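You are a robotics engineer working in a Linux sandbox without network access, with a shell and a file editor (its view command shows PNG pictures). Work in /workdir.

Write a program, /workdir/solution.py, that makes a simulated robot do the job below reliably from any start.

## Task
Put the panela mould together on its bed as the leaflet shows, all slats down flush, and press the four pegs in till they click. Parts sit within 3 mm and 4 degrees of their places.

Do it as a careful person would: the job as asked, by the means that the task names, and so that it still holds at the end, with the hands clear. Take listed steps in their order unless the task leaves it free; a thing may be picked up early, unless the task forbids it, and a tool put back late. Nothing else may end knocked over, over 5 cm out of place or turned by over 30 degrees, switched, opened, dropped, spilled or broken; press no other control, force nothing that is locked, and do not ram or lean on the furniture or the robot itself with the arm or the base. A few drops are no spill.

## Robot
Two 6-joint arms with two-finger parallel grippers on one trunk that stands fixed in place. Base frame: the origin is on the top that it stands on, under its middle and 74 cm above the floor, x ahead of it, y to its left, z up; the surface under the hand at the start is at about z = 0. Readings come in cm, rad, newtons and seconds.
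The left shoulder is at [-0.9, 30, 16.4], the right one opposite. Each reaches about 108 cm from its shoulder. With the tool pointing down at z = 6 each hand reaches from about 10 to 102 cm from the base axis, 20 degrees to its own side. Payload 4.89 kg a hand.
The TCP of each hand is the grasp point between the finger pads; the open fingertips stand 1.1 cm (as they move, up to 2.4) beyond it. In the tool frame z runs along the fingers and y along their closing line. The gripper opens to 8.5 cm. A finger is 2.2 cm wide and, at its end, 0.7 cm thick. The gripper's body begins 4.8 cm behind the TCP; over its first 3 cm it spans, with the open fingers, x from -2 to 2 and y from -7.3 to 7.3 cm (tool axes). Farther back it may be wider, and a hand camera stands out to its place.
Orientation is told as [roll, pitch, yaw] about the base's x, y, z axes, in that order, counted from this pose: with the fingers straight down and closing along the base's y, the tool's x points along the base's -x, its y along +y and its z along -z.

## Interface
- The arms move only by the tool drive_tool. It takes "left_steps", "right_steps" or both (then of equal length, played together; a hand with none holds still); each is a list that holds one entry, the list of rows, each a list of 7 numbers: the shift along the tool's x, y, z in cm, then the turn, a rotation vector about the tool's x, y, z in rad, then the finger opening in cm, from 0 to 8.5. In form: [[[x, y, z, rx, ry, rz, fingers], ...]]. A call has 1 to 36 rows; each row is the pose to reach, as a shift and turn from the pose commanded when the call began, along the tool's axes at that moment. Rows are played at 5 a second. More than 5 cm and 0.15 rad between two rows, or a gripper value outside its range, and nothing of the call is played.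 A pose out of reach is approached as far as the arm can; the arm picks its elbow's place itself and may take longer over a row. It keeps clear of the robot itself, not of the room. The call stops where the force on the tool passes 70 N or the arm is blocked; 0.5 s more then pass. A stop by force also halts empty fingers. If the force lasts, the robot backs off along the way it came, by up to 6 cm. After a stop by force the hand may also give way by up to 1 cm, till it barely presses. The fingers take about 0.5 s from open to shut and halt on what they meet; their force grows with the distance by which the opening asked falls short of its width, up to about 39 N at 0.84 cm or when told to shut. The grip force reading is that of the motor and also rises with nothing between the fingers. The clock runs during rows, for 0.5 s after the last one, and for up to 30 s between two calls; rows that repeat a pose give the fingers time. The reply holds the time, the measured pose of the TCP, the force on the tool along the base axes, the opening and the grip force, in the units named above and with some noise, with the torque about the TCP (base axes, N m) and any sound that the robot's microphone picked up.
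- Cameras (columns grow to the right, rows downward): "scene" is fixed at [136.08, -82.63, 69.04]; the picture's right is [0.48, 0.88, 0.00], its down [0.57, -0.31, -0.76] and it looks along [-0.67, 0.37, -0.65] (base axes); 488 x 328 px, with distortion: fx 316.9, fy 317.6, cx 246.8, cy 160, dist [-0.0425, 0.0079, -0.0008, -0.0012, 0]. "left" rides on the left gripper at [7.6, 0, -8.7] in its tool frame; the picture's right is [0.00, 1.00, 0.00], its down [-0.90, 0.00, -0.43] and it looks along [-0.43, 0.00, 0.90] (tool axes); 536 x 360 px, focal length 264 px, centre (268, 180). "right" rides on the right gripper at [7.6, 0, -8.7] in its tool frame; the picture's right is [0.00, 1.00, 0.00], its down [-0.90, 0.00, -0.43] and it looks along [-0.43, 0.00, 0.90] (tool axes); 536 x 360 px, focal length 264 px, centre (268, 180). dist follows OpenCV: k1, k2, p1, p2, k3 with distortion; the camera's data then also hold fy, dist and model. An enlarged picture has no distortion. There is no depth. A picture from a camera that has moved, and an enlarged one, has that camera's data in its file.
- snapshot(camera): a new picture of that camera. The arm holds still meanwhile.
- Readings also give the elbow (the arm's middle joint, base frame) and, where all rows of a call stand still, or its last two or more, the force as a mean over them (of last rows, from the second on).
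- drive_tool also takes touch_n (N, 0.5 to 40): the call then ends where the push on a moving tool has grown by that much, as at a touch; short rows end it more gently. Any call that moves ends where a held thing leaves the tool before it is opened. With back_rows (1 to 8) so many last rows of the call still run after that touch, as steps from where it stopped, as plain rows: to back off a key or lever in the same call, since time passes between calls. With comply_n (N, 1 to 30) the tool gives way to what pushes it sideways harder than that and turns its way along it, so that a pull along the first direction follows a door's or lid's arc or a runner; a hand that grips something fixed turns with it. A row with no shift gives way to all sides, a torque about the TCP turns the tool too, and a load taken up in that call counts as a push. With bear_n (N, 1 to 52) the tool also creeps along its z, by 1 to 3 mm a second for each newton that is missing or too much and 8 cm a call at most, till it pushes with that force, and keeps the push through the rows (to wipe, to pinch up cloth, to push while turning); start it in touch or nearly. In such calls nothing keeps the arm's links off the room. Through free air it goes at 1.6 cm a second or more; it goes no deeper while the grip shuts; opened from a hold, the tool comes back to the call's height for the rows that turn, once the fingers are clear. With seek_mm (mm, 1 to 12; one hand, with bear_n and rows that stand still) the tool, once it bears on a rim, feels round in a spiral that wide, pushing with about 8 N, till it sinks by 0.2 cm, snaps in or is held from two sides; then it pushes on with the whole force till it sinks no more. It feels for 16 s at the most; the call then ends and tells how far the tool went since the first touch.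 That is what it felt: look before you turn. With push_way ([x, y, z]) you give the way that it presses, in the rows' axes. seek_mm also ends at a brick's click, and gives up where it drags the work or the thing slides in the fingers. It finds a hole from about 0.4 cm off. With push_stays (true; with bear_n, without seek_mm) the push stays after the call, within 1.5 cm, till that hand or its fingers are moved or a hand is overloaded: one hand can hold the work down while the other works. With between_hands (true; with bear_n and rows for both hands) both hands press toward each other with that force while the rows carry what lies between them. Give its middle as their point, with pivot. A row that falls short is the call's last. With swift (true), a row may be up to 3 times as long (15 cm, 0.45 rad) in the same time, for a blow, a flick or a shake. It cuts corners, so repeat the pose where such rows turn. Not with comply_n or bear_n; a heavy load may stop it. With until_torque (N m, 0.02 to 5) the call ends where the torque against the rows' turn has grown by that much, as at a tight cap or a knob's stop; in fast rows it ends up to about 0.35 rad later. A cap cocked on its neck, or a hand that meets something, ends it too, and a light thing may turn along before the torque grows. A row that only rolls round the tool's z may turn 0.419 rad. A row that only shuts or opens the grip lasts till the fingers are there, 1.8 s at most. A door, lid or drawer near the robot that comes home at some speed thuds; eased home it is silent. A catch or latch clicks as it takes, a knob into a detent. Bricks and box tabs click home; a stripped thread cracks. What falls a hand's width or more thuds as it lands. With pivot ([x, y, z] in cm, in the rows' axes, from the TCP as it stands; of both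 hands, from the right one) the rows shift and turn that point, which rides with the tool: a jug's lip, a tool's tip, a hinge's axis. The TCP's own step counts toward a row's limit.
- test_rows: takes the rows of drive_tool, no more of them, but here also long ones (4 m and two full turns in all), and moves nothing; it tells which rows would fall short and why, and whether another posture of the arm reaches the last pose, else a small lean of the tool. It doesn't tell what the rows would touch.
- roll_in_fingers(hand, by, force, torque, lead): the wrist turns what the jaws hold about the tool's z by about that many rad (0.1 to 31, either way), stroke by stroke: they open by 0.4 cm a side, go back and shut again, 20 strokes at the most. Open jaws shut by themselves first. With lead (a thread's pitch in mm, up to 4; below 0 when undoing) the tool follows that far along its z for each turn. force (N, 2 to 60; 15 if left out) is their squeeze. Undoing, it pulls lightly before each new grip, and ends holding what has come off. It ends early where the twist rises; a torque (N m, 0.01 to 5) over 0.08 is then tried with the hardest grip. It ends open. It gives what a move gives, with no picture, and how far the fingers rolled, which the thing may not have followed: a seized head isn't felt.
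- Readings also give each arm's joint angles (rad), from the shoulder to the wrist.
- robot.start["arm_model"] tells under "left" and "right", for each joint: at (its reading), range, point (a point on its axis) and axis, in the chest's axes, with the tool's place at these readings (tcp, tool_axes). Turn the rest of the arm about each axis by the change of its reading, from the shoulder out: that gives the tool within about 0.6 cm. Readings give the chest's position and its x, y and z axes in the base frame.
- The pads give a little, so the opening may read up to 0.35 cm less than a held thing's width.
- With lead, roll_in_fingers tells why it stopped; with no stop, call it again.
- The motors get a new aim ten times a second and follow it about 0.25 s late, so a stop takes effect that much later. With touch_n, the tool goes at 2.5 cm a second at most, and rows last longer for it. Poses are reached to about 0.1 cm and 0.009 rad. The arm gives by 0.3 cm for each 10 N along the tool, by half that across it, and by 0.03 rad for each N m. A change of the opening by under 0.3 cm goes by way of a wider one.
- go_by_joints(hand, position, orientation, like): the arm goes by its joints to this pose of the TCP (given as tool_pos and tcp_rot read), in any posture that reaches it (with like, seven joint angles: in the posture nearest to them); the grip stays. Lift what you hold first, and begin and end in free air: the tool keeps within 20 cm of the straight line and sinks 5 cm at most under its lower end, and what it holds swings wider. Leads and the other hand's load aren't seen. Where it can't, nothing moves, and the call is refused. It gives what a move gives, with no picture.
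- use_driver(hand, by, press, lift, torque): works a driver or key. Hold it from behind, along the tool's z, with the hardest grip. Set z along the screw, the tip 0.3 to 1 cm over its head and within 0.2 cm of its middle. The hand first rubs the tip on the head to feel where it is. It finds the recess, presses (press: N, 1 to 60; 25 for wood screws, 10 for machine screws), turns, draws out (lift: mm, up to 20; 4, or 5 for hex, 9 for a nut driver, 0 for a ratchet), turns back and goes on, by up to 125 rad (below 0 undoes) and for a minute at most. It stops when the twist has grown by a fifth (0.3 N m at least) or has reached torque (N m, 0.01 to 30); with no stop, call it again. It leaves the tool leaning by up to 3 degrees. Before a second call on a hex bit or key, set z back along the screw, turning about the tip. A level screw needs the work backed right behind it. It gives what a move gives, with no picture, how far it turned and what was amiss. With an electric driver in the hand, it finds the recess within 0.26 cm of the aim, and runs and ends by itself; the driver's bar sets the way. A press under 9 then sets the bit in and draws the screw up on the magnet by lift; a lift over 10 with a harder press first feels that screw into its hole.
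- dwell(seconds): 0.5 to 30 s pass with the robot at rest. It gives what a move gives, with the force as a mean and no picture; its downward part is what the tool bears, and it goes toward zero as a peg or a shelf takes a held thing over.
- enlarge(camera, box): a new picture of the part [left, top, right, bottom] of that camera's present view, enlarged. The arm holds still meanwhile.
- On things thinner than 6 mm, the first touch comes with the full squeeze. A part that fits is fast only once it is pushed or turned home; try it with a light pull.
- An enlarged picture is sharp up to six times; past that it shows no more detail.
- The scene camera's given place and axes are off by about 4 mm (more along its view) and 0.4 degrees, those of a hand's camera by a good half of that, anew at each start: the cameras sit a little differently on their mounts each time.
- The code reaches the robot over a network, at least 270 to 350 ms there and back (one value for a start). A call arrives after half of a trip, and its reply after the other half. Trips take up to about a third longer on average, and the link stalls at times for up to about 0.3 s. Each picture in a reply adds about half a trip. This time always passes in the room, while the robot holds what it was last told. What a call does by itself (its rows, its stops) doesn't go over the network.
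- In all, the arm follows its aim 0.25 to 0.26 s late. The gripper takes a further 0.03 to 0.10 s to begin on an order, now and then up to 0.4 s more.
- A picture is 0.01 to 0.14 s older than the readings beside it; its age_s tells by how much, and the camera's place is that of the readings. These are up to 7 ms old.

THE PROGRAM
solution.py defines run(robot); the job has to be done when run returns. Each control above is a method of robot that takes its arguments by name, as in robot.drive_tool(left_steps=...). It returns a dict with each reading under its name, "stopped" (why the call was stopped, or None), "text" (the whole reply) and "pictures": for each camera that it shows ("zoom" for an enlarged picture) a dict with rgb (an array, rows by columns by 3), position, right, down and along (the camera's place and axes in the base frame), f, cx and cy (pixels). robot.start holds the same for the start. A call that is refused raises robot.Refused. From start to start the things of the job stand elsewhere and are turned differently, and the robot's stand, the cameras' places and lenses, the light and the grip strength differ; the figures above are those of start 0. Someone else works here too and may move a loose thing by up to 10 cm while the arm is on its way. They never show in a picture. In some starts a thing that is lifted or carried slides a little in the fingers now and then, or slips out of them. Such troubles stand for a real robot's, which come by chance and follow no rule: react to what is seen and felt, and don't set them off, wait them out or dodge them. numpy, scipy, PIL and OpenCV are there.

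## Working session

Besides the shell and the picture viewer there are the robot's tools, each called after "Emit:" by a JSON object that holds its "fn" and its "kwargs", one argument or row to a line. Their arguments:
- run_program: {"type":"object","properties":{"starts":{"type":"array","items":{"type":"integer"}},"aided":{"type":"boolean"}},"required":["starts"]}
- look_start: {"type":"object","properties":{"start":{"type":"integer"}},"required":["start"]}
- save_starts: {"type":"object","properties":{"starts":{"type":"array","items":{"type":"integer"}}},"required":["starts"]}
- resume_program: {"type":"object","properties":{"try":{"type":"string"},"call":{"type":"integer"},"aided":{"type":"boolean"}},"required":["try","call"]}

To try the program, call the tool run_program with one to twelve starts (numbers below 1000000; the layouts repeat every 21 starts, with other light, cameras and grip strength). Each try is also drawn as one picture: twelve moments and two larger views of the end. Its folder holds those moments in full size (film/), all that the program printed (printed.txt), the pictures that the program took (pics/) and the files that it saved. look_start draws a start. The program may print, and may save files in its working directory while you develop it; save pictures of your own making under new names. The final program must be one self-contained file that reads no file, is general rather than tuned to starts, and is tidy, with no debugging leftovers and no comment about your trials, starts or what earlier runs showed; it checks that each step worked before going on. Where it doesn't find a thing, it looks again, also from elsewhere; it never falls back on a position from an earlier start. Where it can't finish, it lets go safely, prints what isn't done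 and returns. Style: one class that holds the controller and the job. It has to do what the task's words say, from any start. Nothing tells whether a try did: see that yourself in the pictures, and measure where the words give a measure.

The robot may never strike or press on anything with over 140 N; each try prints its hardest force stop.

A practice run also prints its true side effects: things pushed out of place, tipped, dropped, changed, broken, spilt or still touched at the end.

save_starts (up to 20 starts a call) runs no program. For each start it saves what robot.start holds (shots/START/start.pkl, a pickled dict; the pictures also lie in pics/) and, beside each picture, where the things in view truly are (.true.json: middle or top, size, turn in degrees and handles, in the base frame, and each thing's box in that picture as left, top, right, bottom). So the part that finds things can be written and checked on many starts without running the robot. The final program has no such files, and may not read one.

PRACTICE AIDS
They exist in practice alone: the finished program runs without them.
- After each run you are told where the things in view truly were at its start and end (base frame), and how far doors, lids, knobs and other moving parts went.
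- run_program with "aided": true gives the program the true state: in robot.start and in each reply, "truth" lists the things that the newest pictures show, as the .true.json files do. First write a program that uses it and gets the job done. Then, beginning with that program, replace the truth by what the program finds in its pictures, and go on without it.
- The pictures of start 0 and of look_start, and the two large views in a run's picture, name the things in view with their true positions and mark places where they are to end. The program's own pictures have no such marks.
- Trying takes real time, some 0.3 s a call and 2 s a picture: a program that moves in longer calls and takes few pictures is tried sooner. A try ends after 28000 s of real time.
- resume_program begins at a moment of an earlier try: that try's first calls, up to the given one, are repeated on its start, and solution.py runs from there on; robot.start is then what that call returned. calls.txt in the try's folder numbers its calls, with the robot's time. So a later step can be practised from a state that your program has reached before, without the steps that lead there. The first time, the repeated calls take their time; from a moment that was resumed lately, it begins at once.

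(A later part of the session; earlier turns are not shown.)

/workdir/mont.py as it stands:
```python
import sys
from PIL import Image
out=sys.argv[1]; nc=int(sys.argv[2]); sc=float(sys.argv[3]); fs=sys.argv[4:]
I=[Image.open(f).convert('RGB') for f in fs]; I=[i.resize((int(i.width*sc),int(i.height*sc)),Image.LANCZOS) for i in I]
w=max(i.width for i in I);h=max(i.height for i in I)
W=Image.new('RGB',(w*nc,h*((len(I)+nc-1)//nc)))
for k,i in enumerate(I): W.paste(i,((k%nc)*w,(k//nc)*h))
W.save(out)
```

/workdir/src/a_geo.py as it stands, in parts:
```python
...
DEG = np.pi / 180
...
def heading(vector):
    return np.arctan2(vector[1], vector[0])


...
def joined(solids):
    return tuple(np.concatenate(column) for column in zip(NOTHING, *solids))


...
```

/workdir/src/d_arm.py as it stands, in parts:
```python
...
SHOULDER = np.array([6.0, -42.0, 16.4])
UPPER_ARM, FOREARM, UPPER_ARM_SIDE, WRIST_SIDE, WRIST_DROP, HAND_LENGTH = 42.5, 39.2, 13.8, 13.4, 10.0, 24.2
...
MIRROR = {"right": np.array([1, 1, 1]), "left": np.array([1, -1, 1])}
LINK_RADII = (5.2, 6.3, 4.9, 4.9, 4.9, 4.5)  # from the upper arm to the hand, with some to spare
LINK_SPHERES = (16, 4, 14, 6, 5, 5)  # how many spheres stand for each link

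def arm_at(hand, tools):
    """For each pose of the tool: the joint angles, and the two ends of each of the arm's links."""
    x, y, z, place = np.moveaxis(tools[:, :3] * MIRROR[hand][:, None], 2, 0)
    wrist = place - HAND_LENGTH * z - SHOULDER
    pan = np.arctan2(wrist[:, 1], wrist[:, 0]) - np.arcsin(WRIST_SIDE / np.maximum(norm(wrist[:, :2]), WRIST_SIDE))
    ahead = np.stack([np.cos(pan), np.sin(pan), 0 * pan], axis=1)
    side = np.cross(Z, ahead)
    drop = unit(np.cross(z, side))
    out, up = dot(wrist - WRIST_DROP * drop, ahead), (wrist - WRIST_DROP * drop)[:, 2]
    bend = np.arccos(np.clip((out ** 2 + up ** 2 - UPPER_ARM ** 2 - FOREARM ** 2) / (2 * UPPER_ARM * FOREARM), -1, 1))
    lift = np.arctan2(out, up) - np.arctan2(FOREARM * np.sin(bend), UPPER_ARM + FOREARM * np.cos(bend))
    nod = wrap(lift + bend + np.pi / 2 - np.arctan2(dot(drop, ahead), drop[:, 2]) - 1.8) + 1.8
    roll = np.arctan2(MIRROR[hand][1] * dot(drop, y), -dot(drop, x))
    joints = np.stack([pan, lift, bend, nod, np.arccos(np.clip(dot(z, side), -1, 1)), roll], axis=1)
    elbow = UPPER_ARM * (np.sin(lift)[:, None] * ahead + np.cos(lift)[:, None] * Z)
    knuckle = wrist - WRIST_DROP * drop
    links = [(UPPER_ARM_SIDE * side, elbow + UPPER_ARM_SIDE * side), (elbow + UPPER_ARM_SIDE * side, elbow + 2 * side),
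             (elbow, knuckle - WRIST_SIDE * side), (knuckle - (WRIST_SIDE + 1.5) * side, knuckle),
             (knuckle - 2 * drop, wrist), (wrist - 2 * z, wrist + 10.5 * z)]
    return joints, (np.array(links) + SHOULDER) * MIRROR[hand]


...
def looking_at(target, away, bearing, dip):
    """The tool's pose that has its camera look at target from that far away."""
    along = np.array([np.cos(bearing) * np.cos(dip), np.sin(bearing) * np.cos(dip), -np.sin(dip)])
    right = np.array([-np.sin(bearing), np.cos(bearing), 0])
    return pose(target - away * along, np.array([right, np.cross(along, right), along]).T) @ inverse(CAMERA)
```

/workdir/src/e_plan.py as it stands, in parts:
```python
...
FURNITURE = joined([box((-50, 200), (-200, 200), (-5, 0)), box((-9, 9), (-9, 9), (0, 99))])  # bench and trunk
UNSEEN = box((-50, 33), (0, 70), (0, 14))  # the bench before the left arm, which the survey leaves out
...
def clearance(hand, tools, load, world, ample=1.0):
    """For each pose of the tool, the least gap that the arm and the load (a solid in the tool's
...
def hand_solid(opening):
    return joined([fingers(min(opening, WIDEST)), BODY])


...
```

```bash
        return joined([arm_solid(hand, tool), moved(tool, hand_solid(round(self.width(hand), 1)))])

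    def world(self, hand, *without):
        """What a hand has to keep clear of: all that stands about, and the floor."""
        standing, floor = worlds(self.besides(self.in_hand(hand), *without))
        return joined([standing, self.unknown, self.limb(OTHER[hand])]), floor

    def load(self, hand):
        held = self.held[hand]
        if held:
            return joined([hand_solid(held.width), moved(inverse(held.grip), SHAPES[held.part.kind].solid)])
        return hand_solid(self.opening[hand])

    # ------------------------------------------------------------ moving

    def drive(self, hand, path, **options):
        """Play poses of the tool as rows. Tells whether all were played."""
        for some in np.array_split([*path, path[-1]], len(path) // 22 + 1):
            steps = inverse(self.tool(hand)) @ some
            rows = [[*map(float, (*step[:3, 3], *turn_of(step), self.opening[hand]))] for step in steps]
            stopped = self.call("drive_tool", **{hand + "_steps": [rows]}, **options)["stopped"]
            for holder, held in self.held.items():
                if held and (self.width(holder) < 0.4 or holder == hand and "left the tool" in (stopped or "")):
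                    self.held[holder], self.lost_at = None, held.part.pose[:3, 3]
                    self.things = self.besides(held.part)
                    raise Trouble(f"a {held.part.kind} slipped out of the {holder} hand")
            if stopped:
                return False
        return True

    def slide(self, hand, goal, step=2.0, **options):
        return self.drive(hand, path_through(hand, [self.tool(hand), goal], step), **options)

    def go(self, hand, goal):
        world = joined([*self.world(hand), UNSEEN if hand == "left" else NOTHING])
        path = route(hand, self.tool(hand), goal, self.load(hand), world)
        if path is None:
            raise Trouble(f"there is no clear way for the {hand} hand")
        if not self.drive(hand, path) or norm((self.tool(hand) - goal)[:3, 3]) > 1:
            raise Trouble(f"the {hand} hand did not get where it was going")

    def set_fingers(self, hand, opening):
        self.opening[hand] = min(opening, WIDEST)
        self.drive(hand, [self.tool(hand)])

    def let_go(self, hand, by=HOVER):
        held, self.held[hand] = self.held[hand], None
        self.set_fingers(hand, max(held.width, self.width(hand)) + 1.0)
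        self.slide(hand, drawn_back(self.tool(hand), by))

    def grasp(self, hand, part, way):
        """Slide the open fingers onto a part and shut them; where that fails, draw back."""
        start = self.tool(hand)
        self.slide(hand, drawn_back(way.tool, 2.5), touch_n=6)
        if norm((self.tool(hand) - drawn_back(way.tool, 2.5))[:3, 3]) < 0.6:
            self.slide(hand, way.tool, 1.0, touch_n=6)
        if norm((self.tool(hand) - way.tool)[:3, 3]) < 0.45:
            self.set_fingers(hand, 0)
            if abs(self.width(hand) - way.width + 0.05) < 0.35:
                grip = way.grip @ inverse(way.tool) @ self.tool(hand)
                self.held[hand] = Record(part=part, grip=grip, width=way.width)
                return
            self.set_fingers(hand, way.opening)
        self.spurned.append(way.tool)
        self.slide(hand, start)
        raise Trouble(f"the {hand} hand did not get hold of a {part.kind}")

    # ------------------------------------------------------------ looking

    def view(self, name, picture):
        view = make_view(picture, self.cameras[name], self.width(name) if name in HANDS else None)
        view.blocked = joined([self.limb(hand) for hand in HANDS if hand != name])
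        return view

    def enlarged(self, name, middle, zoom):
        half = self.start_views[name].size / zoom / 2
        middle = np.clip(middle, half, self.start_views[name].size - half)
        frame = np.rint([*(middle - half), *(middle + half)]).astype(int).tolist()
        return self.view(name, self.call("enlarge", camera=name, box=frame)["pictures"]["zoom"])

    def close_up(self, name, points, margin):
        """A view from a camera as it stands, enlarged to the points and a margin round them."""
        plain = self.start_views[name]
        lens = Record(f=plain.f, centre=plain.centre,
                      pose=(self.tool(name) @ CAMERA if name in HANDS else plain.given) @ self.cameras[name].mount)
        pixels = np.clip(project(lens, points), 0, plain.size)
        per_cm = plain.f / norm(points.mean(axis=0) - lens.pose[:3, 3])
        zoom = min(*(plain.size / (np.ptp(pixels, axis=0) + 2 * margin * per_cm)), 22 / per_cm, 6)
        return self.enlarged(name, (pixels.min(axis=0) + pixels.max(axis=0)) / 2, max(zoom, 1.05))

    def glance(self, kind, place):
        """Views of a thing from all the cameras that see some of it."""
        views = [self.close_up(name, carry(place, SHAPES[kind].outline[:150, 0]), 3) for name in self.cameras]
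        return [view for view in views if shown(kind, place, view, NOTHING) > 0.15]

    def look_round(self, points, count, aways, margin):
        """Take the right hand's camera to several sides of the points."""
        self.set_fingers("right", WIDEST)
        views = []
        for tool in viewpoints(points.mean(axis=0), points, count, aways, self.tool("right"), self.load("right"),
                               joined(self.world("right", *self.things_at(points)))):
            with suppress(Trouble):
                self.go("right", tool)
                views.append(self.close_up("right", points, margin))
        return views

    def things_at(self, points):
        return [thing for thing in self.things
                if thing.kind in PARTS and np.median(distance(solid_of([thing]), points)) < 0.2]

    def sweep(self, side, aside):
        """Pictures all along the bench, seen from one side (an angle to its length) and then from the other."""
        self.set_fingers("right", WIDEST)
        views = []
        for i, along in enumerate(spaced(24, 120, 12)):
            if not self.fixture("leaflet"):
                self.find_fixture("leaflet", views + list(self.start_views.values()))
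            for away, dip, share in product((44, 36), (72, 60, 50), (1, 0.5)):
                with suppress(Trouble):
                    bearing = ALONG_BENCH + (-1) ** i * side * share
                    self.go("right", looking_at(carry(BENCH, (along, aside, 0)), away, bearing, dip * DEG))
                    views.append(self.enlarged("right", self.start_views["right"].size * (0.5, 0.44), 1.3))
                    break
        return views

    def find_fixture(self, kind, views):
        self.things += find(kind, 1, views, self.things)
        if self.fixture("leaflet") and len(self.unknown[0]):
            self.unknown = box((25, 200), (-200, 200), (0, 10))

    def take_in(self, views, kinds=PARTS, anyhow=False):
        """Bring what is known of the loose parts up to date with these views."""
        for kind in kinds:
            doubtful = []
            for thing in self.loose(kind):
                others = solid_of(self.besides(thing))
                thing.fresh = sum(shown(kind, thing.pose, view, others) > 0.6 for view in views) > 1
                if thing.fresh:
                    thing.pose, thing.score = best_fit(kind, [thing.pose], views, others)
                    doubtful += [thing] * int(thing.score < SURE)
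            self.things = self.besides(*doubtful)
            count = PARTS[kind] - sum(thing.kind == kind for thing in self.things)
            found = find(kind, count, views, self.things, anyhow) if count else []
            kept = []
            for thing in sorted(found + doubtful, key=lambda thing: -thing.score):
                if thing.score > FAINT and len(kept) < count and not overlaps(kind, thing.pose, solid_of(kept), 0.25):
                    thing.fresh = True
                    kept.append(thing)
            self.things += kept

    def survey(self):
        """Find the bed and the parts, and fit the cameras' mounts to them."""
        self.start_views = {name: self.view(name, self.robot.start["pictures"][name]) for name in self.cameras}
        for hand in HANDS:
            self.slide(hand, raised(self.tool(hand), max(36 - self.tool(hand)[2, 3], 0)), 3.5)
        self.slide("left", pose((40, 36, 36), DOWN), 3.5)
        self.start_views["scene"] = self.view("scene", self.call("snapshot", camera="scene")["pictures"]["scene"])
        views = []
        for side, aside in SWEEPS:
            views += self.sweep(side, aside)
            for kind in ("leaflet", "bed", "rack"):
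                if not self.fixture(kind):
                    self.find_fixture(kind, views)
            if self.fixture("bed") and self.fixture("rack"):
                break
        bed, rack = self.fixture("bed"), self.fixture("rack")
        if not bed or not rack:
            raise Trouble("the bed and the rack were not found")
        views += self.look_round(carry(bed.pose, SHAPES["bed"].outline[:150, 0]), 3, (33,), 1)
        calibrate(self.cameras["right"], [bed, rack], views, FLAT)
        self.take_in(views, ("end beam", "cross slat"))
        self.things += find("board", 1, views, self.things)
        self.take_in(views, ("long slat", "peg"))
        if leaflet := self.fixture("leaflet"):
            leaflet.pose = fit("leaflet", leaflet.pose, views, NOTHING, (1.6, 0.8, 0.4, 0.2))
        self.unknown = NOTHING
        self.slots = slots_on(bed.pose, self.watch()[:3, 3])
        self.go("left", self.watch())
        for name in ("left", "scene"):
            fixtures = [bed, rack] + [board for board in [self.fixture("board")] if board]
            views = [self.close_up(name, carry(one.pose, SHAPES[one.kind].outline[:150, 0]), 2) for one in fixtures]
            for view in views:
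                view.blocked = joined([view.blocked, solid_of(self.besides(*fixtures))])
            calibrate(self.cameras[name], fixtures, views, FIXED)

    def watch(self):
        """Where the left hand watches the bed from."""
        middle = self.fixture("bed").pose[:3, 3] + 6 * Z
        return looking_at(middle, 52, heading(middle - SHOULDER * MIRROR["left"]) - 45 * DEG, 26 * DEG)

    def look_for_lost(self):
        """Look for what has gone, round where it was last."""
        spot, self.lost_at = self.lost_at * (1, 1, 0) + 3 * Z, None
        points = spot + CORNERS * (14, 14, 1)
        views = self.look_round(points, 3, (30, 38), 4) + [self.close_up("scene", points, 4)]
        self.take_in(views, anyhow=True)

    def search(self, kind):
        for side, aside in SWEEPS[1:] + SWEEPS[:1]:
            views = self.sweep(side, aside)
            for anyhow in (False, True):
                self.take_in(views, [kind], anyhow)
                if self.loose(kind):
                    return
        raise Trouble(f"no {kind} was found")

    def inspect(self, part):
        """Look closely at a part. Returns it as it is seen now."""
        points = carry(part.pose, SHAPES[part.kind].outline[:150, 0])
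        views = self.look_round(points, 3, (22, 28, 35), 4) + [self.close_up("scene", points, 4)]
        for kinds, anyhow in ((PARTS, False), ([part.kind], True)):
            self.take_in(views, kinds, anyhow)
            seen = [thing for thing in self.loose(part.kind) if thing.fresh and thing.score > PLAIN - 0.05]
            if seen:
                return min(seen, key=lambda thing: norm(thing.pose[:3, 3] - points.mean(axis=0)))
        self.things, self.lost_at = self.besides(part), points.mean(axis=0)
        raise Trouble(f"a {part.kind} is not where it was")

    def measure_held(self, hand):
        """See how a part sits in the fingers now."""
        held = self.held[hand]
        views = self.glance(held.part.kind, held.part.pose)
        others = solid_of(self.besides(held.part))
        place, score = fit_in_fingers(held.part.kind, self.tool(hand), held.grip, views, others)
        if score > FAINT:
            held.part.pose, held.grip = place, inverse(place) @ self.tool(hand)
        return score > FAINT

    # ------------------------------------------------------------ handling parts

    def way_to_pick(self, part, later):
        return best_pick(part, later, *self.world("right", part), self.spurned)

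    def pick(self, part, later):
        """Take up a part, or the one like it that is seen in its place."""
        before = part.pose
        part = self.inspect(part)
        way = self.way_to_pick(part, later)
        if not way:
            part.tries += 1
            raise Trouble(f"the fingers can't get at a {part.kind}")
        self.opening["right"] = way.opening
        self.go("right", drawn_back(way.tool, HOVER))
        views = [self.close_up("right", carry(part.pose, SHAPES[part.kind].outline[:150, 0]), 3)]
        others = solid_of(self.besides(part))
        if agreement(part.kind, part.pose, views, others) < FAINT and not part.tries:
            part.tries += 1
            raise Trouble(f"a {part.kind} seems to have moved")
        part.tries += 1
        self.grasp("right", part, way)
        self.slide("right", drawn_back(self.tool("right"), HOVER))

    def set_down(self, hand):
        """Lay what a hand holds on a free patch of a board."""
        held = self.held[hand]
        boards = [board for board in map(self.fixture, ("board", "rack")) if board]
        for tool in places_to_rest(hand, held, boards, self.world(hand))[:40:8]:
            try:
                self.go(hand, raised(tool, HOVER))
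            except Trouble:
                if not self.held[hand]:
                    raise
            else:
                self.slide(hand, tool, 1.0, touch_n=4)
                self.let_go(hand)
                held.part.tries = 0
                return
        raise Trouble(f"there is no place to lay down a {held.part.kind}")

    def regrip(self, later):
        """Let the left hand hold the slat by its end and turn it upright, and take it again from above."""
        part, bed = self.in_hand("right"), self.fixture("bed")
        board = (self.fixture("board") or bed).pose[:3, 3]
        spots = np.array([board + share * (bed.pose[:3, 3] - board) for share in (0.3, 0, 0.6, 1)])
        ways = handovers(self.held["right"], spots, joined(worlds(self.besides(part))))
        if not ways:
            raise Trouble(f"there is no way to hand over the {part.kind}")
        way = ways[0]
        self.go("right", way.offer)
        self.measure_held("right")
        way.opening = self.opening["left"] = way.width + 3
        self.go("left", drawn_back(part.pose @ way.grip, 6))
        self.measure_held("right")
        way.tool = part.pose @ way.grip
        self.grasp("left", part, way)
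        self.let_go("right", 8)
        self.go("left", way.upright)
        self.take_from_left(later)
        self.opening["left"] = WIDEST
        self.go("left", self.watch())

    def take_from_left(self, later):
        part = self.in_hand("left")
        for look in range(2):
            self.measure_held("left")
            way = self.way_to_pick(part, later)
            if not way:
                raise Trouble(f"the fingers can't get at the {part.kind} in the left hand")
            self.opening["right"] = way.opening = way.width + 2.5
            self.go("right", drawn_back(way.tool, HOVER))
        self.grasp("right", part, way)
        self.let_go("left", 7)

    def seat_for(self, slot):
        """Which way round the held part best goes into the slot: its pose there, or None."""
        held = self.held["right"]
        places = raised(slot.pose, slot.release) @ spins_of(slot.kind)
        tools = places @ held.grip
        costs = put_costs("right", tools, held.width, (0, 2, slot.hover - slot.release), joined(self.world("right")))
        costs += 0.3 * np.array([abs(stance("right", tool)[5] - stance("right", self.tool("right"))[5]) for tool in tools])
        if slot.kind == "peg":
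            eye, tips = (self.tool("left") @ CAMERA)[:3, 3], carry(raised(slot.pose, slot.hover), [-2 * Z, -5 * Z])
            costs += [2 * hidden(moved(raised(tool, slot.hover - slot.release), self.load("right")), tips + 1.2 * unit(
                eye - tips), eye, -0.3).mean() - 1.5 * abs(tool[:3, 1] @ unit(eye - tips[0])) for tool in tools]
        fit_for_it = np.isfinite(costs.min()) and held.grip[2, 2] < -0.3 and abs(held.width - 2 * SHAPES[slot.kind].half[1]) < 0.01
        return places[costs.argmin()] if fit_for_it else None

    def insert(self, slot):
        """Bring the held part over its slot, see how it sits in the fingers, lower it in and let go."""
        held, place = self.held["right"], self.seat_for(slot)
        self.go("right", raised(place @ held.grip, slot.hover - slot.release + 1))
        for attempt in range(4):
            before = held.part.pose
            if not self.measure_held("right"):
                raise Trouble(f"the {slot.kind} is not seen in the fingers")
            if misfit(slot.kind, before, held.part.pose) > 0.5:
                place = self.seat_for(slot)
                if place is None:
                    raise Trouble(f"the {slot.kind} has slid too far in the fingers")
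                self.go("right", raised(place @ held.grip, slot.hover - slot.release))
                continue
            goal = place @ held.grip
            for rise in (slot.entry + 0.6, slot.entry + 0.5):
                self.slide("right", raised(goal, rise - slot.release), 1.0, touch_n=8)
            self.slide("right", raised(goal, -0.1), 1.0, touch_n=8)
            short = (self.tool("right") - goal)[2, 3] + slot.release
            if short < slot.entry - 0.7 or short < slot.entry + 0.2 and attempt:
                self.let_go("right")
                self.things = self.besides(held.part)
                return
            self.slide("right", raised(goal, slot.hover - slot.release))
        raise Trouble(f"the {slot.kind} did not go in")

    def press(self, spot, force):
        """Press on a spot with the shut fingertips. Returns the height they end at, and whether it clicked."""
        tools = np.array([pose(spot + fingertip(0) * Z, turn(yaw * DEG * Z) @ DOWN) for yaw in range(-180, 180, 15)])
        costs = put_costs("right", raised(tools, 1.5), 0, (0, 3), joined(self.world("right")))
        costs += [0.3 * abs(stance("right", tool)[5] - stance("right", self.tool("right"))[5]) for tool in tools]
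        self.slide("right", raised(self.tool("right"), 1))
        self.set_fingers("right", 0)
        tool = tools[costs.argmin()]
        self.go("right", raised(tool, 2.5))
        self.slide("right", raised(tool, 1.2))
        heard = ""
        if not self.slide("right", raised(tool, -2.6), 0.5, touch_n=3):
            self.drive("right", [self.tool("right")] * 8, bear_n=force)
            heard = self.readings["text"]
        height = self.tool("right")[2, 3] - fingertip(0)
        self.slide("right", raised(tool, 4))
        return height, "snap" in heard

    def look_into(self, slot):
        """See whether a part is in the slot, and note how far above its seat it stands."""
        views = self.glance(slot.kind, raised(slot.pose, 1))
        others = solid_of(self.besides(slot.part))
        starts = [raised(slot.pose, rise) for rise in ((2, 0, 1, 3) if slot.kind == "peg" else (0, 1, 1.8, 3.6))]
        if slot.kind != "peg":
            starts += [raised(slot.pose, rise) @ pose(axes=turn(way * rise / SHAPES[slot.kind].half[0] * Y))
                       for rise, way in product((0.7, 1.8), (1, -1))]
        place, score = best_fit(slot.kind, starts, views, others)
        self.things = self.besides(slot.part)
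        slot.rise = (place - slot.pose)[2, 3]
        level = raised(slot.pose, slot.rise) if slot.kind == "peg" else slot.pose
        slot.part = None
        if score > FAINT and misfit(slot.kind, level, place) < (0.5 if slot.kind == "peg" else SEATED) and slot.rise < 4:
            slot.part = Record(kind=slot.kind, pose=level, score=score)
            self.things.append(slot.part)
        return slot.part is not None

    def fill(self, slot):
        """One try at getting a part into a slot."""
        if not self.loose(slot.kind):
            self.search(slot.kind)
        later = seat_costs(slot.kind, slot, joined(self.world("right")))
        ways = [(self.way_to_pick(part, np.minimum(later, REGRIP)), part) for part in self.loose(slot.kind)]
        _, part = min(ways, key=lambda pair: (pair[0].cost if pair[0] else 20) + 3 * pair[1].tries)
        self.pick(part, np.minimum(later, REGRIP))
        if self.seat_for(slot) is None:
            if slot.kind == "peg":
                return self.set_down("right")
            self.regrip(later)
        if self.seat_for(slot) is None:
            raise Trouble(f"the {slot.kind} can't be seated as it is held")
        self.insert(slot)
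        if not self.look_into(slot):
            self.lost_at = slot.pose[:3, 3]
            raise Trouble(f"the {slot.kind} is not seen in its place")

    def recover(self, slot):
        """After trouble: empty the hands, and see where things have got to."""
        if self.held["left"] and not self.held["right"]:
            with suppress(Trouble):
                self.take_from_left(np.zeros(len(grips_of(self.in_hand("left").kind).costs)))
        for hand in HANDS:
            if self.held[hand]:
                self.set_down(hand)
        if norm((self.tool("left") - self.watch())[:3, 3]) > 1:
            self.opening["left"] = WIDEST
            self.go("left", self.watch())
        if self.lost_at is not None:
            if norm((self.lost_at - slot.pose[:3, 3])[:2]) < 5 and self.look_into(slot):
                self.lost_at = None
            else:
                self.look_for_lost()

    def complete(self, slot):
        troubled = False
        for _ in range(14):
            try:
                if troubled:
                    self.recover(slot)
                    troubled = False
                if not slot.part:
                    self.fill(slot)
                if slot.part and slot.kind == "peg":
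                    top = slot.pose[:3, 3] + HEAD_HALF * Z
                    height, clicked = self.press(top + slot.rise * Z, 25)
                    if abs(height - top[2]) > 0.3:
                        self.look_into(slot)
                        raise Trouble("the peg did not go home")
                    slot.part.pose = slot.pose
                if slot.part:
                    return
            except Trouble as trouble:
                print(f"Trying again: {trouble}.")
                troubled = True
        raise Trouble(f"a {slot.kind} could not be put in")

    def run(self):
        self.survey()
        for slot in self.slots:
            self.complete(slot)
        self.slide("right", raised(self.tool("right"), 12))


def run(robot):
    MouldJob(robot).run()
E
python - <<'E'
s=open('/workdir/src/f_job.py').read()
s=s.replace('''REGRIP = 7.0''','''SWEEPS = [(25 * DEG, 0), (80 * DEG, 8), (130 * DEG, -10)]  # slant to the bench's length, shift across it
REGRIP = 7.0''').replace('''

class MouldJob:''','''

def slots_on(bed, watcher):
    """The parts' places, in the leaflet's order and the farthest from the watcher first. Counted up
    from its seat, a part enters at entry, is let go at release and is looked at from hover."""
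    level, across, slots = BED_TOP + SLAT_HEIGHT / 2, turn(np.pi / 2 * Z), []
    for kind, places, entry, release, hover in (
            ("long slat", [pose((0, y, level)) for y in LONG_AT], 1.25, 0, 4.8),
            ("cross slat", [pose((x, 0, level), across) for x in CROSS_AT], SLAT_HEIGHT, 0, 4.8),
            ("end beam", [pose((x, 0, level), across) for x in BEAM_AT], SLAT_HEIGHT, 0, 4.8),
            ("peg", [pose((x, y, BED_TOP + SLAT_HEIGHT + HEAD_HALF)) for x, y in product(BEAM_AT, HOLE_AT)], 5.0, 2.5, 6.3)):
        slots += [Record(kind=kind, pose=place, entry=entry, release=release, hover=hover, part=None, rise=0.0)
                  for place in sorted(bed @ places, key=lambda place: -norm(place[:3, 3] - watcher))]
    return slots


def misfit(kind, first, second):
    """How far apart the ends of a part are in two poses."""
    half = SHAPES[kind].half
    ends = [HEAD_HALF * Z, -PEG_TIP * Z] if kind == "peg" else CORNERS * half * (1, 0, 0.5)
    return norm(carry(first, ends) - carry(second, ends)).max()


class MouldJob:''')
s=s.replace("        before = part.pose\n        part = self.inspect","        part = self.inspect")
open('/workdir/src/f_job.py','w').write(s)
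s=open('/workdir/src/a_geo.py').read()
s=s.replace("from functools","from contextlib import suppress\nfrom functools")
open('/workdir/src/a_geo.py','w').write(s)
s=open('/workdir/src/c_see.py').read()
s=s.replace("fits.append(Record(kind=kind, pose=place, score=free * agreement(kind, place, views, others)))","score = free * agreement(kind, place, views, others)\n            fits.append(Record(kind=kind, pose=place, score=score, fresh=True, tries=0))")
open('/workdir/src/c_see.py','w').write(s)
E
cat > dbg.py <<'E'


# ================================================================ development only
import time as _time, pickle as _pickle, traceback as _tb
np.set_printoptions(precision=2, suppress=True, linewidth=200)
_S = Record(job=None, n=0, t0=_time.process_time(), pics=0, dumps=0, log=open('log.txt', 'w'))
def _say(*a):
    j = _S.job
    print('[%d|%.0f|%.0f]' % (_S.n, j.readings['time_s'], _time.process_time() - _S.t0), *a, file=_S.log, flush=True)
def _p(T): return '(%.2f %.2f %.2f|h%.1f t%.1f)' % (*T[:3, 3], heading(T[:3, 0]) / DEG, np.arccos(np.clip(T[2, 2], -1, 1)) / DEG)
def _things(ts): return ' '.join('%s%s%.2f' % (t.kind[:4], _p(t.pose), t.score) for t in ts)
def _dump(tag, views, **k):
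    _S.dumps += 1
    d = dict(k, tag=tag, views=[dict(n=getattr(v, 'n', 0), name=v.name, pose=v.pose, given=v.given, blocked=v.blocked, opening=v.opening) for v in views],
             things=[dict(vars(t)) for t in _S.job.things], tints={n: c.tints[::7] for n, c in _S.job.cameras.items()} if tag == 'take_in' and _S.dumps < 12 else None)
    with open('dump.pkl', 'ab') as f: _pickle.dump(d, f)
    return '#%d' % _S.dumps
def _wrapm(name, after=None, before=None):
    f = getattr(MouldJob, name)
    def g(self, *a, **k):
        _S.job = self
        b = before(self, *a, **k) if before else None
        try: r = f(self, *a, **k)
        except Trouble as e:
            if not getattr(e, 'told', 0): _say('  !!', name, e); e.told = 1
            raise
        if after: after(self, r, b, *a, **k)
        return r
    setattr(MouldJob, name, g)
def _wrapf(name, after):
    f = globals()[name]
    def g(*a, **k):
        r = f(*a, **k); after(r, *a, **k); return r
    globals()[name] = g
def _call(self, r, b, control, **k):
    _S.n += 1
    heard = [l for l in r['text'].split('\n') if 'heard' in l]
    if r['stopped'] or heard:
        h = 'left' if 'left_steps' in k else 'right'
        _say('   stop' if r['stopped'] else '   ', (r['stopped'] or '')[10:110], heard, _p(self.tool(h)), r[h + '_ft_force'], r[h + '_gripper_width'])
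_wrapm('call', _call)
def _view(self, r, b, name, picture): r.n, r.name, r.opening = _S.n, name, self.width(name) if name in HANDS else None
_wrapm('view', _view)
_wrapm('take_in', lambda s, r, b, views, kinds=PARTS, anyhow=False: _say(' take_in', _dump('take_in', views, before=b), len(views), 'anyhow' * anyhow, _things(t for k in kinds for t in s.loose(k) if t.fresh), [len(s.loose(k)) for k in PARTS]),
       lambda s, *a, **k: [dict(vars(t)) for t in s.things])
_wrapm('survey', lambda s, r, b: _say('survey', _things(t for t in s.things if t.kind in FIXTURES), *[(n, change_between(np.eye(4), c.mount) / (1, 1, 1, DEG, DEG, DEG)) for n, c in s.cameras.items()]))
_wrapm('fill', None, lambda s, slot: _say('FILL', slot.kind, _p(slot.pose)))
_wrapm('grasp', lambda s, r, b, hand, part, way: _say(' grasped', hand, 'w', s.width(hand), 'err', (s.tool(hand) - way.tool)[:3, 3], s.readings[hand + '_ft_force']),
       lambda s, hand, part, way: _say(' grasp', hand, _p(way.tool), 'w%.1f o%.1f' % (way.width, way.opening), 'cost%.1f gap%.2f tilt%.0f' % (way.cost, getattr(way, 'gap', 0), getattr(way, 'tilt', 0) / DEG), 'grip', _p(way.grip)))
_wrapm('let_go', None, lambda s, hand, by=0: _say(' let_go', hand, _p(s.held[hand].part.pose)))
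_wrapm('press', lambda s, r, b, spot, f: _say(' press', spot, r))
for _n in ('set_down', 'regrip', 'recover', 'search', 'look_for_lost'): _wrapm(_n, None, lambda s, *a, _n=_n, **k: _say(_n.upper()))
for _n in ('go', 'inspect', 'pick', 'insert', 'take_from_left', 'complete'): _wrapm(_n)
_wrapf('fit_in_fingers', lambda r, kind, tool, grip, views, others: _say('  in hand', _dump('held', views, kind=kind, place=r[0], tool=tool, grip=grip), [v.name[0] for v in views], 'score %.2f' % r[1], 'slid', tool[:3, :3].T @ (r[0] - tool @ inverse(grip))[:3, 3], turn_of(inverse(tool) @ r[0] @ grip) / DEG))
_glance = MouldJob.glance
def _g(self, kind, place):
    _S.last = _glance(self, kind, place); return _S.last
MouldJob.glance = _g
_wrapf('best_fit', lambda r, *a, **k: setattr(_S, 'fit', r))
_wrapm('look_into', lambda s, r, b, slot: _say(' look_into', _dump('into', _S.last, kind=slot.kind, place=_S.fit[0], slot=slot.pose), r, [v.name[0] for v in _S.last], 'score %.2f misfit %.2f' % (_S.fit[1], misfit(slot.kind, slot.pose, _S.fit[0])), slot.pose[:3, :3].T @ (_S.fit[0] - slot.pose)[:3, 3], turn_of(inverse(slot.pose) @ _S.fit[0]) / DEG))
_run = run
def run(robot):
    try: _run(robot)
    except Exception:
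        _say('EXC', _tb.format_exc()); print(_tb.format_exc()[-300:])
    _say('END')
E
cat > mk.sh <<'E'
#!/bin/bash
cat src/[a-f]_*.py > solution.py; [ "$1" = final ] || cat dbg.py $1 >> solution.py; python -m py_compile solution.py; python -m pyflakes solution.py 2>/dev/null | head
E
chmod +x mk.sh; ./mk.sh; wc solution.py; export OMP_NUM_THREADS=1 OPENBLAS_NUM_THREADS=1; python t11.py 2 9 16
```

```text
 1778 11482 92799 solution.py
{'long slat': 4644, 'cross slat': 2935, 'end beam': 3421, 'peg': 956} 2.1278154850006104
2 [18s] long c1.8 w1.2 gap0.90 lean21 tilt-21 s5.1 | long* c14.9 w1.8 gap0.31 lean50 tilt0 s13.1 | peg c3.2 w2.0 gap0.51 lean24 tilt0 s0.0 | peg c4.1 w2.0 gap0.51 lean25 tilt0 s0.0 | peg* c13.3 w7.0 gap0.30 lean7 tilt0 s0.0
9 [17s] long NONE | peg NONE
16 [18s] long c2.4 w1.2 gap0.83 lean36 tilt21 s-1.2 | peg c2.6 w2.0 gap0.79 lean50 tilt0 s0.0 | peg NONE
```

Emit:
{"fn": "run_program", "kwargs": {
  "starts": [15,1],
  "aided": true
}}

```text
start 15: the program ran to its end; ended at 66 s after 31 calls; force stops 0; side effects: none; picture: runs/011_start15/film.png
truly, at the start (base frame, cm): panela mould bed middle [61.8, -38.8, 2.2], turned 138.0 degrees; long slat middle [93.4, -66.4, 2.8], turned -135.0 degrees; long slat middle [89.5, -62.6, 2.8], turned -135.0 degrees; long slat middle [70.1, -69.6, 2.6], turned 41.0 degrees; cross slat middle [29.3, -22.7, 2.8], turned 52.0 degrees; end beam middle [46.2, -15.3, 2.8], turned 37.0 degrees; cross slat middle [28.4, -17.1, 2.8], turned -134.0 degrees; end beam middle [30.6, -2.3, 2.5], turned -51.0 degrees; locking peg middle [84.6, -39.2, 3.5], turned 119.0 degrees; locking peg middle [68.2, -65.3, 3.5], turned -77.0 degrees; locking peg middle [74.3, -71.5, 3.5], turned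 -139.0 degrees; locking peg middle [91.7, -38.3, 3.5], turned -97.0 degrees; mould leaflet middle [35.2, -55.3, 13.3], turned 140.0 degrees; cross slat board middle [39.4, -17.7, 0.5], turned 135.0 degrees; long slat board middle [86.6, -59.7, 2.3], turned 135.0 degrees; red t-shirt middle [19.1, 15.5, 3.5]
truly, at the end (base frame, cm): panela mould bed middle [61.8, -38.8, 2.2], turned 138.0 degrees; long slat middle [93.4, -66.4, 2.8], turned -135.0 degrees; long slat middle [89.5, -62.6, 2.8], turned -135.0 degrees; long slat middle [70.1, -69.6, 2.6], turned 41.0 degrees; cross slat middle [29.3, -22.7, 2.8], turned 52.0 degrees; end beam middle [46.2, -15.3, 2.8], turned 37.0 degrees; cross slat middle [28.4, -17.1, 2.8], turned -134.0 degrees; end beam middle [30.6, -2.3, 2.5], turned -51.0 degrees; locking peg middle [84.6, -39.2, 3.5], turned 119.0 degrees; locking peg middle [68.2, -65.3, 3.5], turned -77.0 degrees; locking peg middle [74.3, -71.5, 3.5], turned -139.0 degrees; locking peg middle [91.7, -38.3, 3.5], turned -97.0 degrees; cross slat board middle [39.4, -17.7, 0.5], turned 135.0 degrees; long slat board middle [86.6, -59.7, 2.3], turned 135.0 degrees; red t-shirt middle [19.1, 15.5, 3.5]
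f.watch())
    ~~~~~~~^^^^^^^^^^^^^^^^^^^^^^
  File "solution.py", line 1735, in g
    try: r = f(self, *a, **k)
             ~^^^^^^^^^^^^^^^
  File "solution.py", line 1304, in go
    raise Trouble(f"there is no clear way for the {hand} hand")
RuntimeError: there is no clear way for the left hand

start 1: the program ran to its end; ended at 68 s after 31 calls; force stops 0; side effects: none; picture: runs/011_start1/film.png
truly, at the start (base frame, cm): panela mould bed middle [62.4, -40.0, 2.2], turned -52.0 degrees; long slat middle [93.0, -69.0, 2.8], turned -139.0 degrees; long slat middle [89.4, -64.8, 2.8], turned -139.0 degrees; long slat middle [91.3, -77.3, 1.8], turned 37.0 degrees; cross slat middle [47.6, -22.2, 2.8], turned -134.0 degrees; end beam middle [43.2, -18.1, 2.8], turned -134.0 degrees; cross slat middle [38.9, -13.9, 2.8], turned -134.0 degrees; end beam middle [36.2, -5.4, 2.8], turned -132.0 degrees; locking peg middle [82.6, -63.6, 1.8], turned 171.0 degrees; locking peg middle [72.8, -24.9, 3.5], turned 171.0 degrees; locking peg middle [78.1, -28.0, 3.5], turned -137.0 degrees; locking peg middle [76.9, -69.9, 1.8], turned 2.0 degrees; mould leaflet middle [47.0, -67.3, 13.3], turned 139.0 degrees; cross slat board middle [40.7, -15.6, 0.5], turned 136.0 degrees; red t-shirt middle [19.1, 15.5, 3.5]
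truly, at the end (base frame, cm): panela mould bed middle [62.4, -40.0, 2.2], turned -52.0 degrees; long slat middle [93.0, -69.0, 2.8], turned -139.0 degrees; long slat middle [89.4, -64.8, 2.8], turned -139.0 degrees; long slat middle [91.3, -77.3, 1.8], turned 37.0 degrees; cross slat middle [47.6, -22.2, 2.8], turned -134.0 degrees; end beam middle [43.2, -18.1, 2.8], turned -134.0 degrees; cross slat middle [38.9, -13.9, 2.8], turned -134.0 degrees; end beam middle [36.2, -5.4, 2.8], turned -132.0 degrees; locking peg middle [82.6, -63.6, 1.8], turned 171.0 degrees; locking peg middle [72.8, -24.9, 3.5], turned 171.0 degrees; locking peg middle [78.1, -28.0, 3.5], turned -137.0 degrees; locking peg middle [76.9, -69.9, 1.8], turned 2.0 degrees; cross slat board middle [40.7, -15.6, 0.5], turned 136.0 degrees; long slat board middle [86.8, -61.8, 2.3], turned 131.0 degrees; red t-shirt middle [19.1, 15.5, 3.5]
f.watch())
    ~~~~~~~^^^^^^^^^^^^^^^^^^^^^^
  File "solution.py", line 1735, in g
    try: r = f(self, *a, **k)
             ~^^^^^^^^^^^^^^^
  File "solution.py", line 1304, in go
    raise Trouble(f"there is no clear way for the {hand} hand")
RuntimeError: there is no clear way for the left hand
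```

```bash
cd /workdir; ls runs/011_start15; head -5 runs/011_start15/log.txt | cut -c1-700;  head -4 runs/011_start1/log.txt | cut -c1-700; export OMP_NUM_THREADS=1; python - <<'E'
from dev import *
m=np.array([61.8,-38.8,6])
for off in (-45,-35,-25,-15):
  for dip in (26,32,38):
    t=looking_at(m,52,heading(m-SHOULDER*MIRROR['left'])+off*DEG,dip*DEG); print(off,dip,t[:3,3],arm_at('left',t[None])[0],clearance('left',t[None],hand_solid(8.5),joined([FURNITURE,UNSEEN]),3.))
E
```

```text
calls.txt
dump.pkl
film
film.png
log.txt
pics
printed.txt
solution.py
[19|33|2]   !! go there is no clear way for the right hand
[19|33|2]   !! go there is no clear way for the right hand
[21|36|2]   !! go there is no clear way for the right hand
[21|36|2]   !! go there is no clear way for the right hand
[31|66|20]  take_in #1 12  end (30.65 -2.31 2.57|h129.0 t3.6)0.78 end (46.23 -15.36 2.79|h37.2 t0.3)0.73 cros(29.32 -22.78 2.81|h51.8 t0.1)0.71 cros(28.47 -17.11 2.82|h-133.9 t0.1)0.68 [0, 2, 2, 0]
[19|34|3]   !! go there is no clear way for the right hand
[19|34|3]   !! go there is no clear way for the right hand
[21|38|3]   !! go there is no clear way for the right hand
[21|38|3]   !! go there is no clear way for the right hand
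-45 26 [68.168 -4.006 26.727] [[ 0.261  0.552  1.213  1.828  0.901 -1.469]] [-2.8]
-45 32 [67.743 -6.328 30.31 ] [[ 0.322  0.57   1.061  1.721  1.009 -1.404]] [-2.8]
-45 38 [67.253 -9.005 33.628] [[ 0.389  0.622  0.863  1.589  1.118 -1.339]] [-2.8]
-35 26 [62.029 -3.429 26.727] [[ 0.284  0.372  1.522  2.11   0.928 -1.221]] [-2.8]
-35 32 [62.014 -5.789 30.31 ] [[ 0.35   0.393  1.358  1.964  1.04  -1.169]] [-2.8]
-35 38 [61.996 -8.511 33.628] [[ 0.42   0.448  1.159  1.805  1.149 -1.115]] [-2.8]
-25 26 [55.884 -3.926 26.727] [[ 0.342  0.233  1.751  2.354  0.996 -0.95 ]] [-2.8]
-25 32 [56.278 -6.253 30.31 ] [[ 0.408  0.259  1.571  2.165  1.103 -0.914]] [-2.8]
-25 38 [56.734 -8.937 33.628] [[ 0.476  0.321  1.361  1.973  1.205 -0.873]] [-2.8]
-15 26 [49.918 -5.484 26.727] [[ 0.443  0.135  1.906  2.555  1.115 -0.663]] [-2.8]
-15 32 [50.711 -7.707 30.31 ] [[ 0.502  0.166  1.714  2.325  1.206 -0.642]] [-2.8]
-15 38 [ 51.625 -10.27   33.628] [[ 0.559  0.235  1.492  2.101  1.29  -0.616]] [-2.8]
```

```bash
cd /workdir && python - <<'E'
s=open('src/d_arm.py').read()
s=s.replace('''    links = [(UPPER_ARM_SIDE * side, elbow + UPPER_ARM_SIDE * side), (elbow + UPPER_ARM_SIDE * side, elbow + 2 * side),
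             (elbow, knuckle''','''    outer = UPPER_ARM_SIDE * side
    links = [(outer + elbow / 3, outer + elbow), (outer + elbow, elbow + 2 * side),
             (elbow, knuckle''').replace("LINK_SPHERES = (16,","LINK_SPHERES = (12,")
open('src/d_arm.py','w').write(s)
s=open('src/f_job.py').read()
s=s.replace("looking_at(middle, 52,","looking_at(middle, 62,").replace("- 45 * DEG, 26 * DEG)","- 45 * DEG, 25 * DEG)")
open('src/f_job.py','w').write(s)
E
./mk.sh; tail -n +6 runs/011_start15/log.txt | head -2 | cut -c1-700;  grep take_in runs/011_start1/log.txt | cut -c1-700; python mont.py v/m.png 4 0.75 runs/011_start1/pics/0{0[5-9],1,2,3}*zoom.png
```

```text
[31|66|44]  take_in #2 12  long(93.39 -66.51 2.74|h45.0 t0.5)0.60 long(89.53 -62.63 2.82|h-135.1 t1.5)0.58 long(70.11 -69.67 2.61|h-139.3 t3.3)0.54 peg(91.68 -38.39 6.03|h-3.4 t0.2)0.72 peg(74.35 -71.51 5.99|h109.1 t0.2)0.72 peg(84.62 -39.22 5.99|h-9.5 t0.3)0.66 peg(68.22 -65.33 6.04|h-10.7 t0.3)0.65 [3, 2, 2, 4]
[31|66|44]   !! go there is no clear way for the left hand
[31|68|21]  take_in #1 12  end (36.24 -5.34 2.81|h-131.7 t0.0)0.76 end (43.29 -18.06 2.80|h-134.1 t0.2)0.74 cros(47.58 -22.22 2.81|h45.9 t0.2)0.75 cros(38.98 -13.87 2.79|h45.8 t0.3)0.73 [0, 2, 2, 0]
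[31|68|49]  take_in #2 12  long(89.41 -64.82 2.79|h-139.1 t0.7)0.66 long(93.00 -68.97 2.77|h-139.1 t0.2)0.66 long(91.36 -77.30 1.78|h-142.8 t0.8)0.63 peg(76.90 -72.31 2.10|h-98.4 t83.8)0.73 peg(82.99 -61.11 2.13|h114.1 t83.1)0.71 peg(72.88 -24.85 5.98|h1.7 t0.1)0.68 peg(78.12 -27.97 5.96|h5.5 t0.1)0.66 [3, 2, 2, 4]
```

View /workdir/v/m.png

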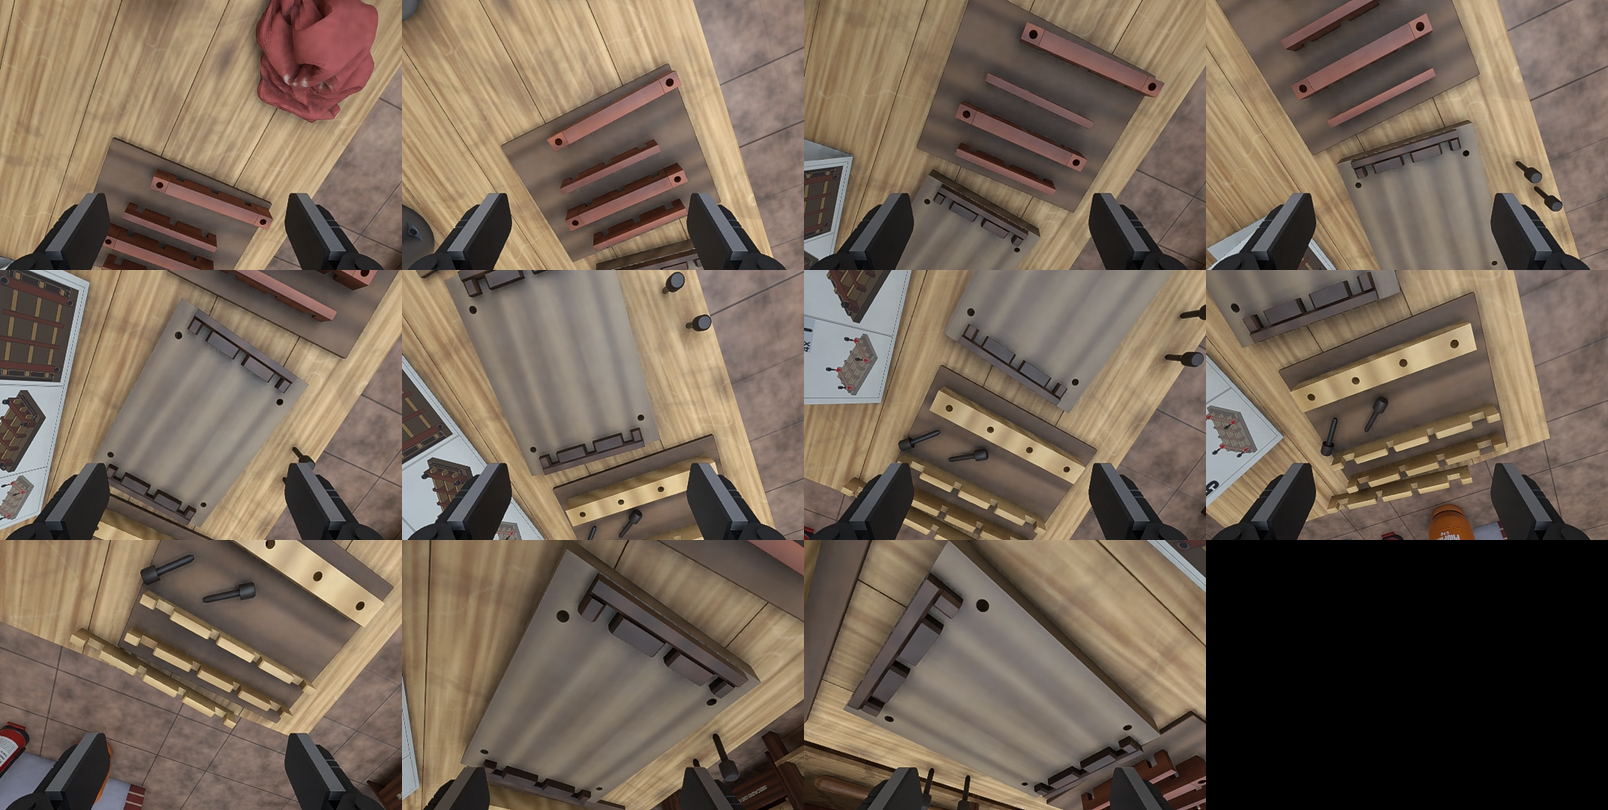

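Emit:
{"fn": "run_program", "kwargs": {
  "starts": [15,1],
  "aided": true
}}

```text
start 15: the program ran to its end; ended at 769 s after 371 calls; force stops 0; side effects: none; picture: runs/012_start15/film.png
truly, at the start (base frame, cm): panela mould bed middle [61.8, -38.8, 2.2], turned 138.0 degrees; long slat middle [93.4, -66.4, 2.8], turned -135.0 degrees; long slat middle [89.5, -62.6, 2.8], turned -135.0 degrees; long slat middle [70.1, -69.6, 2.6], turned 41.0 degrees; cross slat middle [29.3, -22.7, 2.8], turned 52.0 degrees; end beam middle [46.2, -15.3, 2.8], turned 37.0 degrees; cross slat middle [28.4, -17.1, 2.8], turned -134.0 degrees; end beam middle [30.6, -2.3, 2.5], turned -51.0 degrees; locking peg middle [84.6, -39.2, 3.5], turned 119.0 degrees; locking peg middle [68.2, -65.3, 3.5], turned -77.0 degrees; locking peg middle [74.3, -71.5, 3.5], turned -139.0 degrees; locking peg middle [91.7, -38.3, 3.5], turned -97.0 degrees; mould leaflet middle [35.2, -55.3, 13.3], turned 140.0 degrees; cross slat board middle [39.4, -17.7, 0.5], turned 135.0 degrees; long slat board middle [86.6, -59.7, 2.3], turned 135.0 degrees; red t-shirt middle [19.1, 15.5, 3.5]
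truly, at the end (base frame, cm): panela mould bed middle [61.8, -38.8, 2.2], turned 138.0 degrees; long slat middle [61.8, -38.9, 4.9], turned -42.0 degrees; long slat middle [57.7, -43.4, 4.9], turned -42.0 degrees; long slat middle [66.0, -34.3, 4.9], turned 138.0 degrees; cross slat middle [59.3, -36.5, 4.9], turned 48.0 degrees; end beam middle [70.0, -46.3, 4.9], turned 48.0 degrees; cross slat middle [64.4, -41.3, 4.9], turned -132.0 degrees; end beam middle [53.7, -31.4, 4.9], turned -132.0 degrees; locking peg middle [59.8, -24.7, 5.2], turned 122.0 degrees; locking peg middle [63.8, -53.0, 5.2], turned -86.0 degrees; locking peg middle [47.5, -38.2, 5.2], turned -172.0 degrees; locking peg middle [76.0, -39.5, 5.2], turned -101.0 degrees; cross slat board middle [39.4, -17.7, 0.5], turned 135.0 degrees; mould leaflet middle [35.2, -55.3, 13.3], turned 140.0 degrees
truly, parts that move: snack box lid turns from 90 (shut) to 0 (open) degrees: 0 at the start, 0 to 0 on the way, 0 at the end

start 1: the program ran to its end; ended at 785 s after 368 calls; force stops 0; side effects: none; picture: runs/012_start1/film.png
truly, at the start (base frame, cm): panela mould bed middle [62.4, -40.0, 2.2], turned -52.0 degrees; long slat middle [93.0, -69.0, 2.8], turned -139.0 degrees; long slat middle [89.4, -64.8, 2.8], turned -139.0 degrees; long slat middle [91.3, -77.3, 1.8], turned 37.0 degrees; cross slat middle [47.6, -22.2, 2.8], turned -134.0 degrees; end beam middle [43.2, -18.1, 2.8], turned -134.0 degrees; cross slat middle [38.9, -13.9, 2.8], turned -134.0 degrees; end beam middle [36.2, -5.4, 2.8], turned -132.0 degrees; locking peg middle [82.6, -63.6, 1.8], turned 171.0 degrees; locking peg middle [72.8, -24.9, 3.5], turned 171.0 degrees; locking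 peg middle [78.1, -28.0, 3.5], turned -137.0 degrees; locking peg middle [76.9, -69.9, 1.8], turned 2.0 degrees; mould leaflet middle [47.0, -67.3, 13.3], turned 139.0 degrees; cross slat board middle [40.7, -15.6, 0.5], turned 136.0 degrees; red t-shirt middle [19.1, 15.5, 3.5]
truly, at the end (base frame, cm): panela mould bed middle [62.4, -40.0, 2.2], turned -52.0 degrees; long slat middle [62.4, -40.0, 4.9], turned -52.0 degrees; long slat middle [57.5, -43.8, 4.9], turned -52.0 degrees; long slat middle [67.3, -36.2, 4.9], turned 128.0 degrees; cross slat middle [64.6, -42.8, 4.9], turned -142.0 degrees; end beam middle [55.7, -31.3, 4.9], turned -142.0 degrees; cross slat middle [60.4, -37.3, 4.9], turned -142.0 degrees; end beam middle [69.1, -48.8, 4.9], turned -142.0 degrees; locking peg middle [62.9, -25.7, 5.2], turned 77.0 degrees; locking peg middle [76.3, -43.2, 5.2], turned 68.0 degrees; locking peg middle [61.9, -54.3, 5.2], turned 149.0 degrees; locking peg middle [48.5, -36.9, 5.2], turned 19.0 degrees; cross slat board middle [40.7, -15.6, 0.5], turned 136.0 degrees
```

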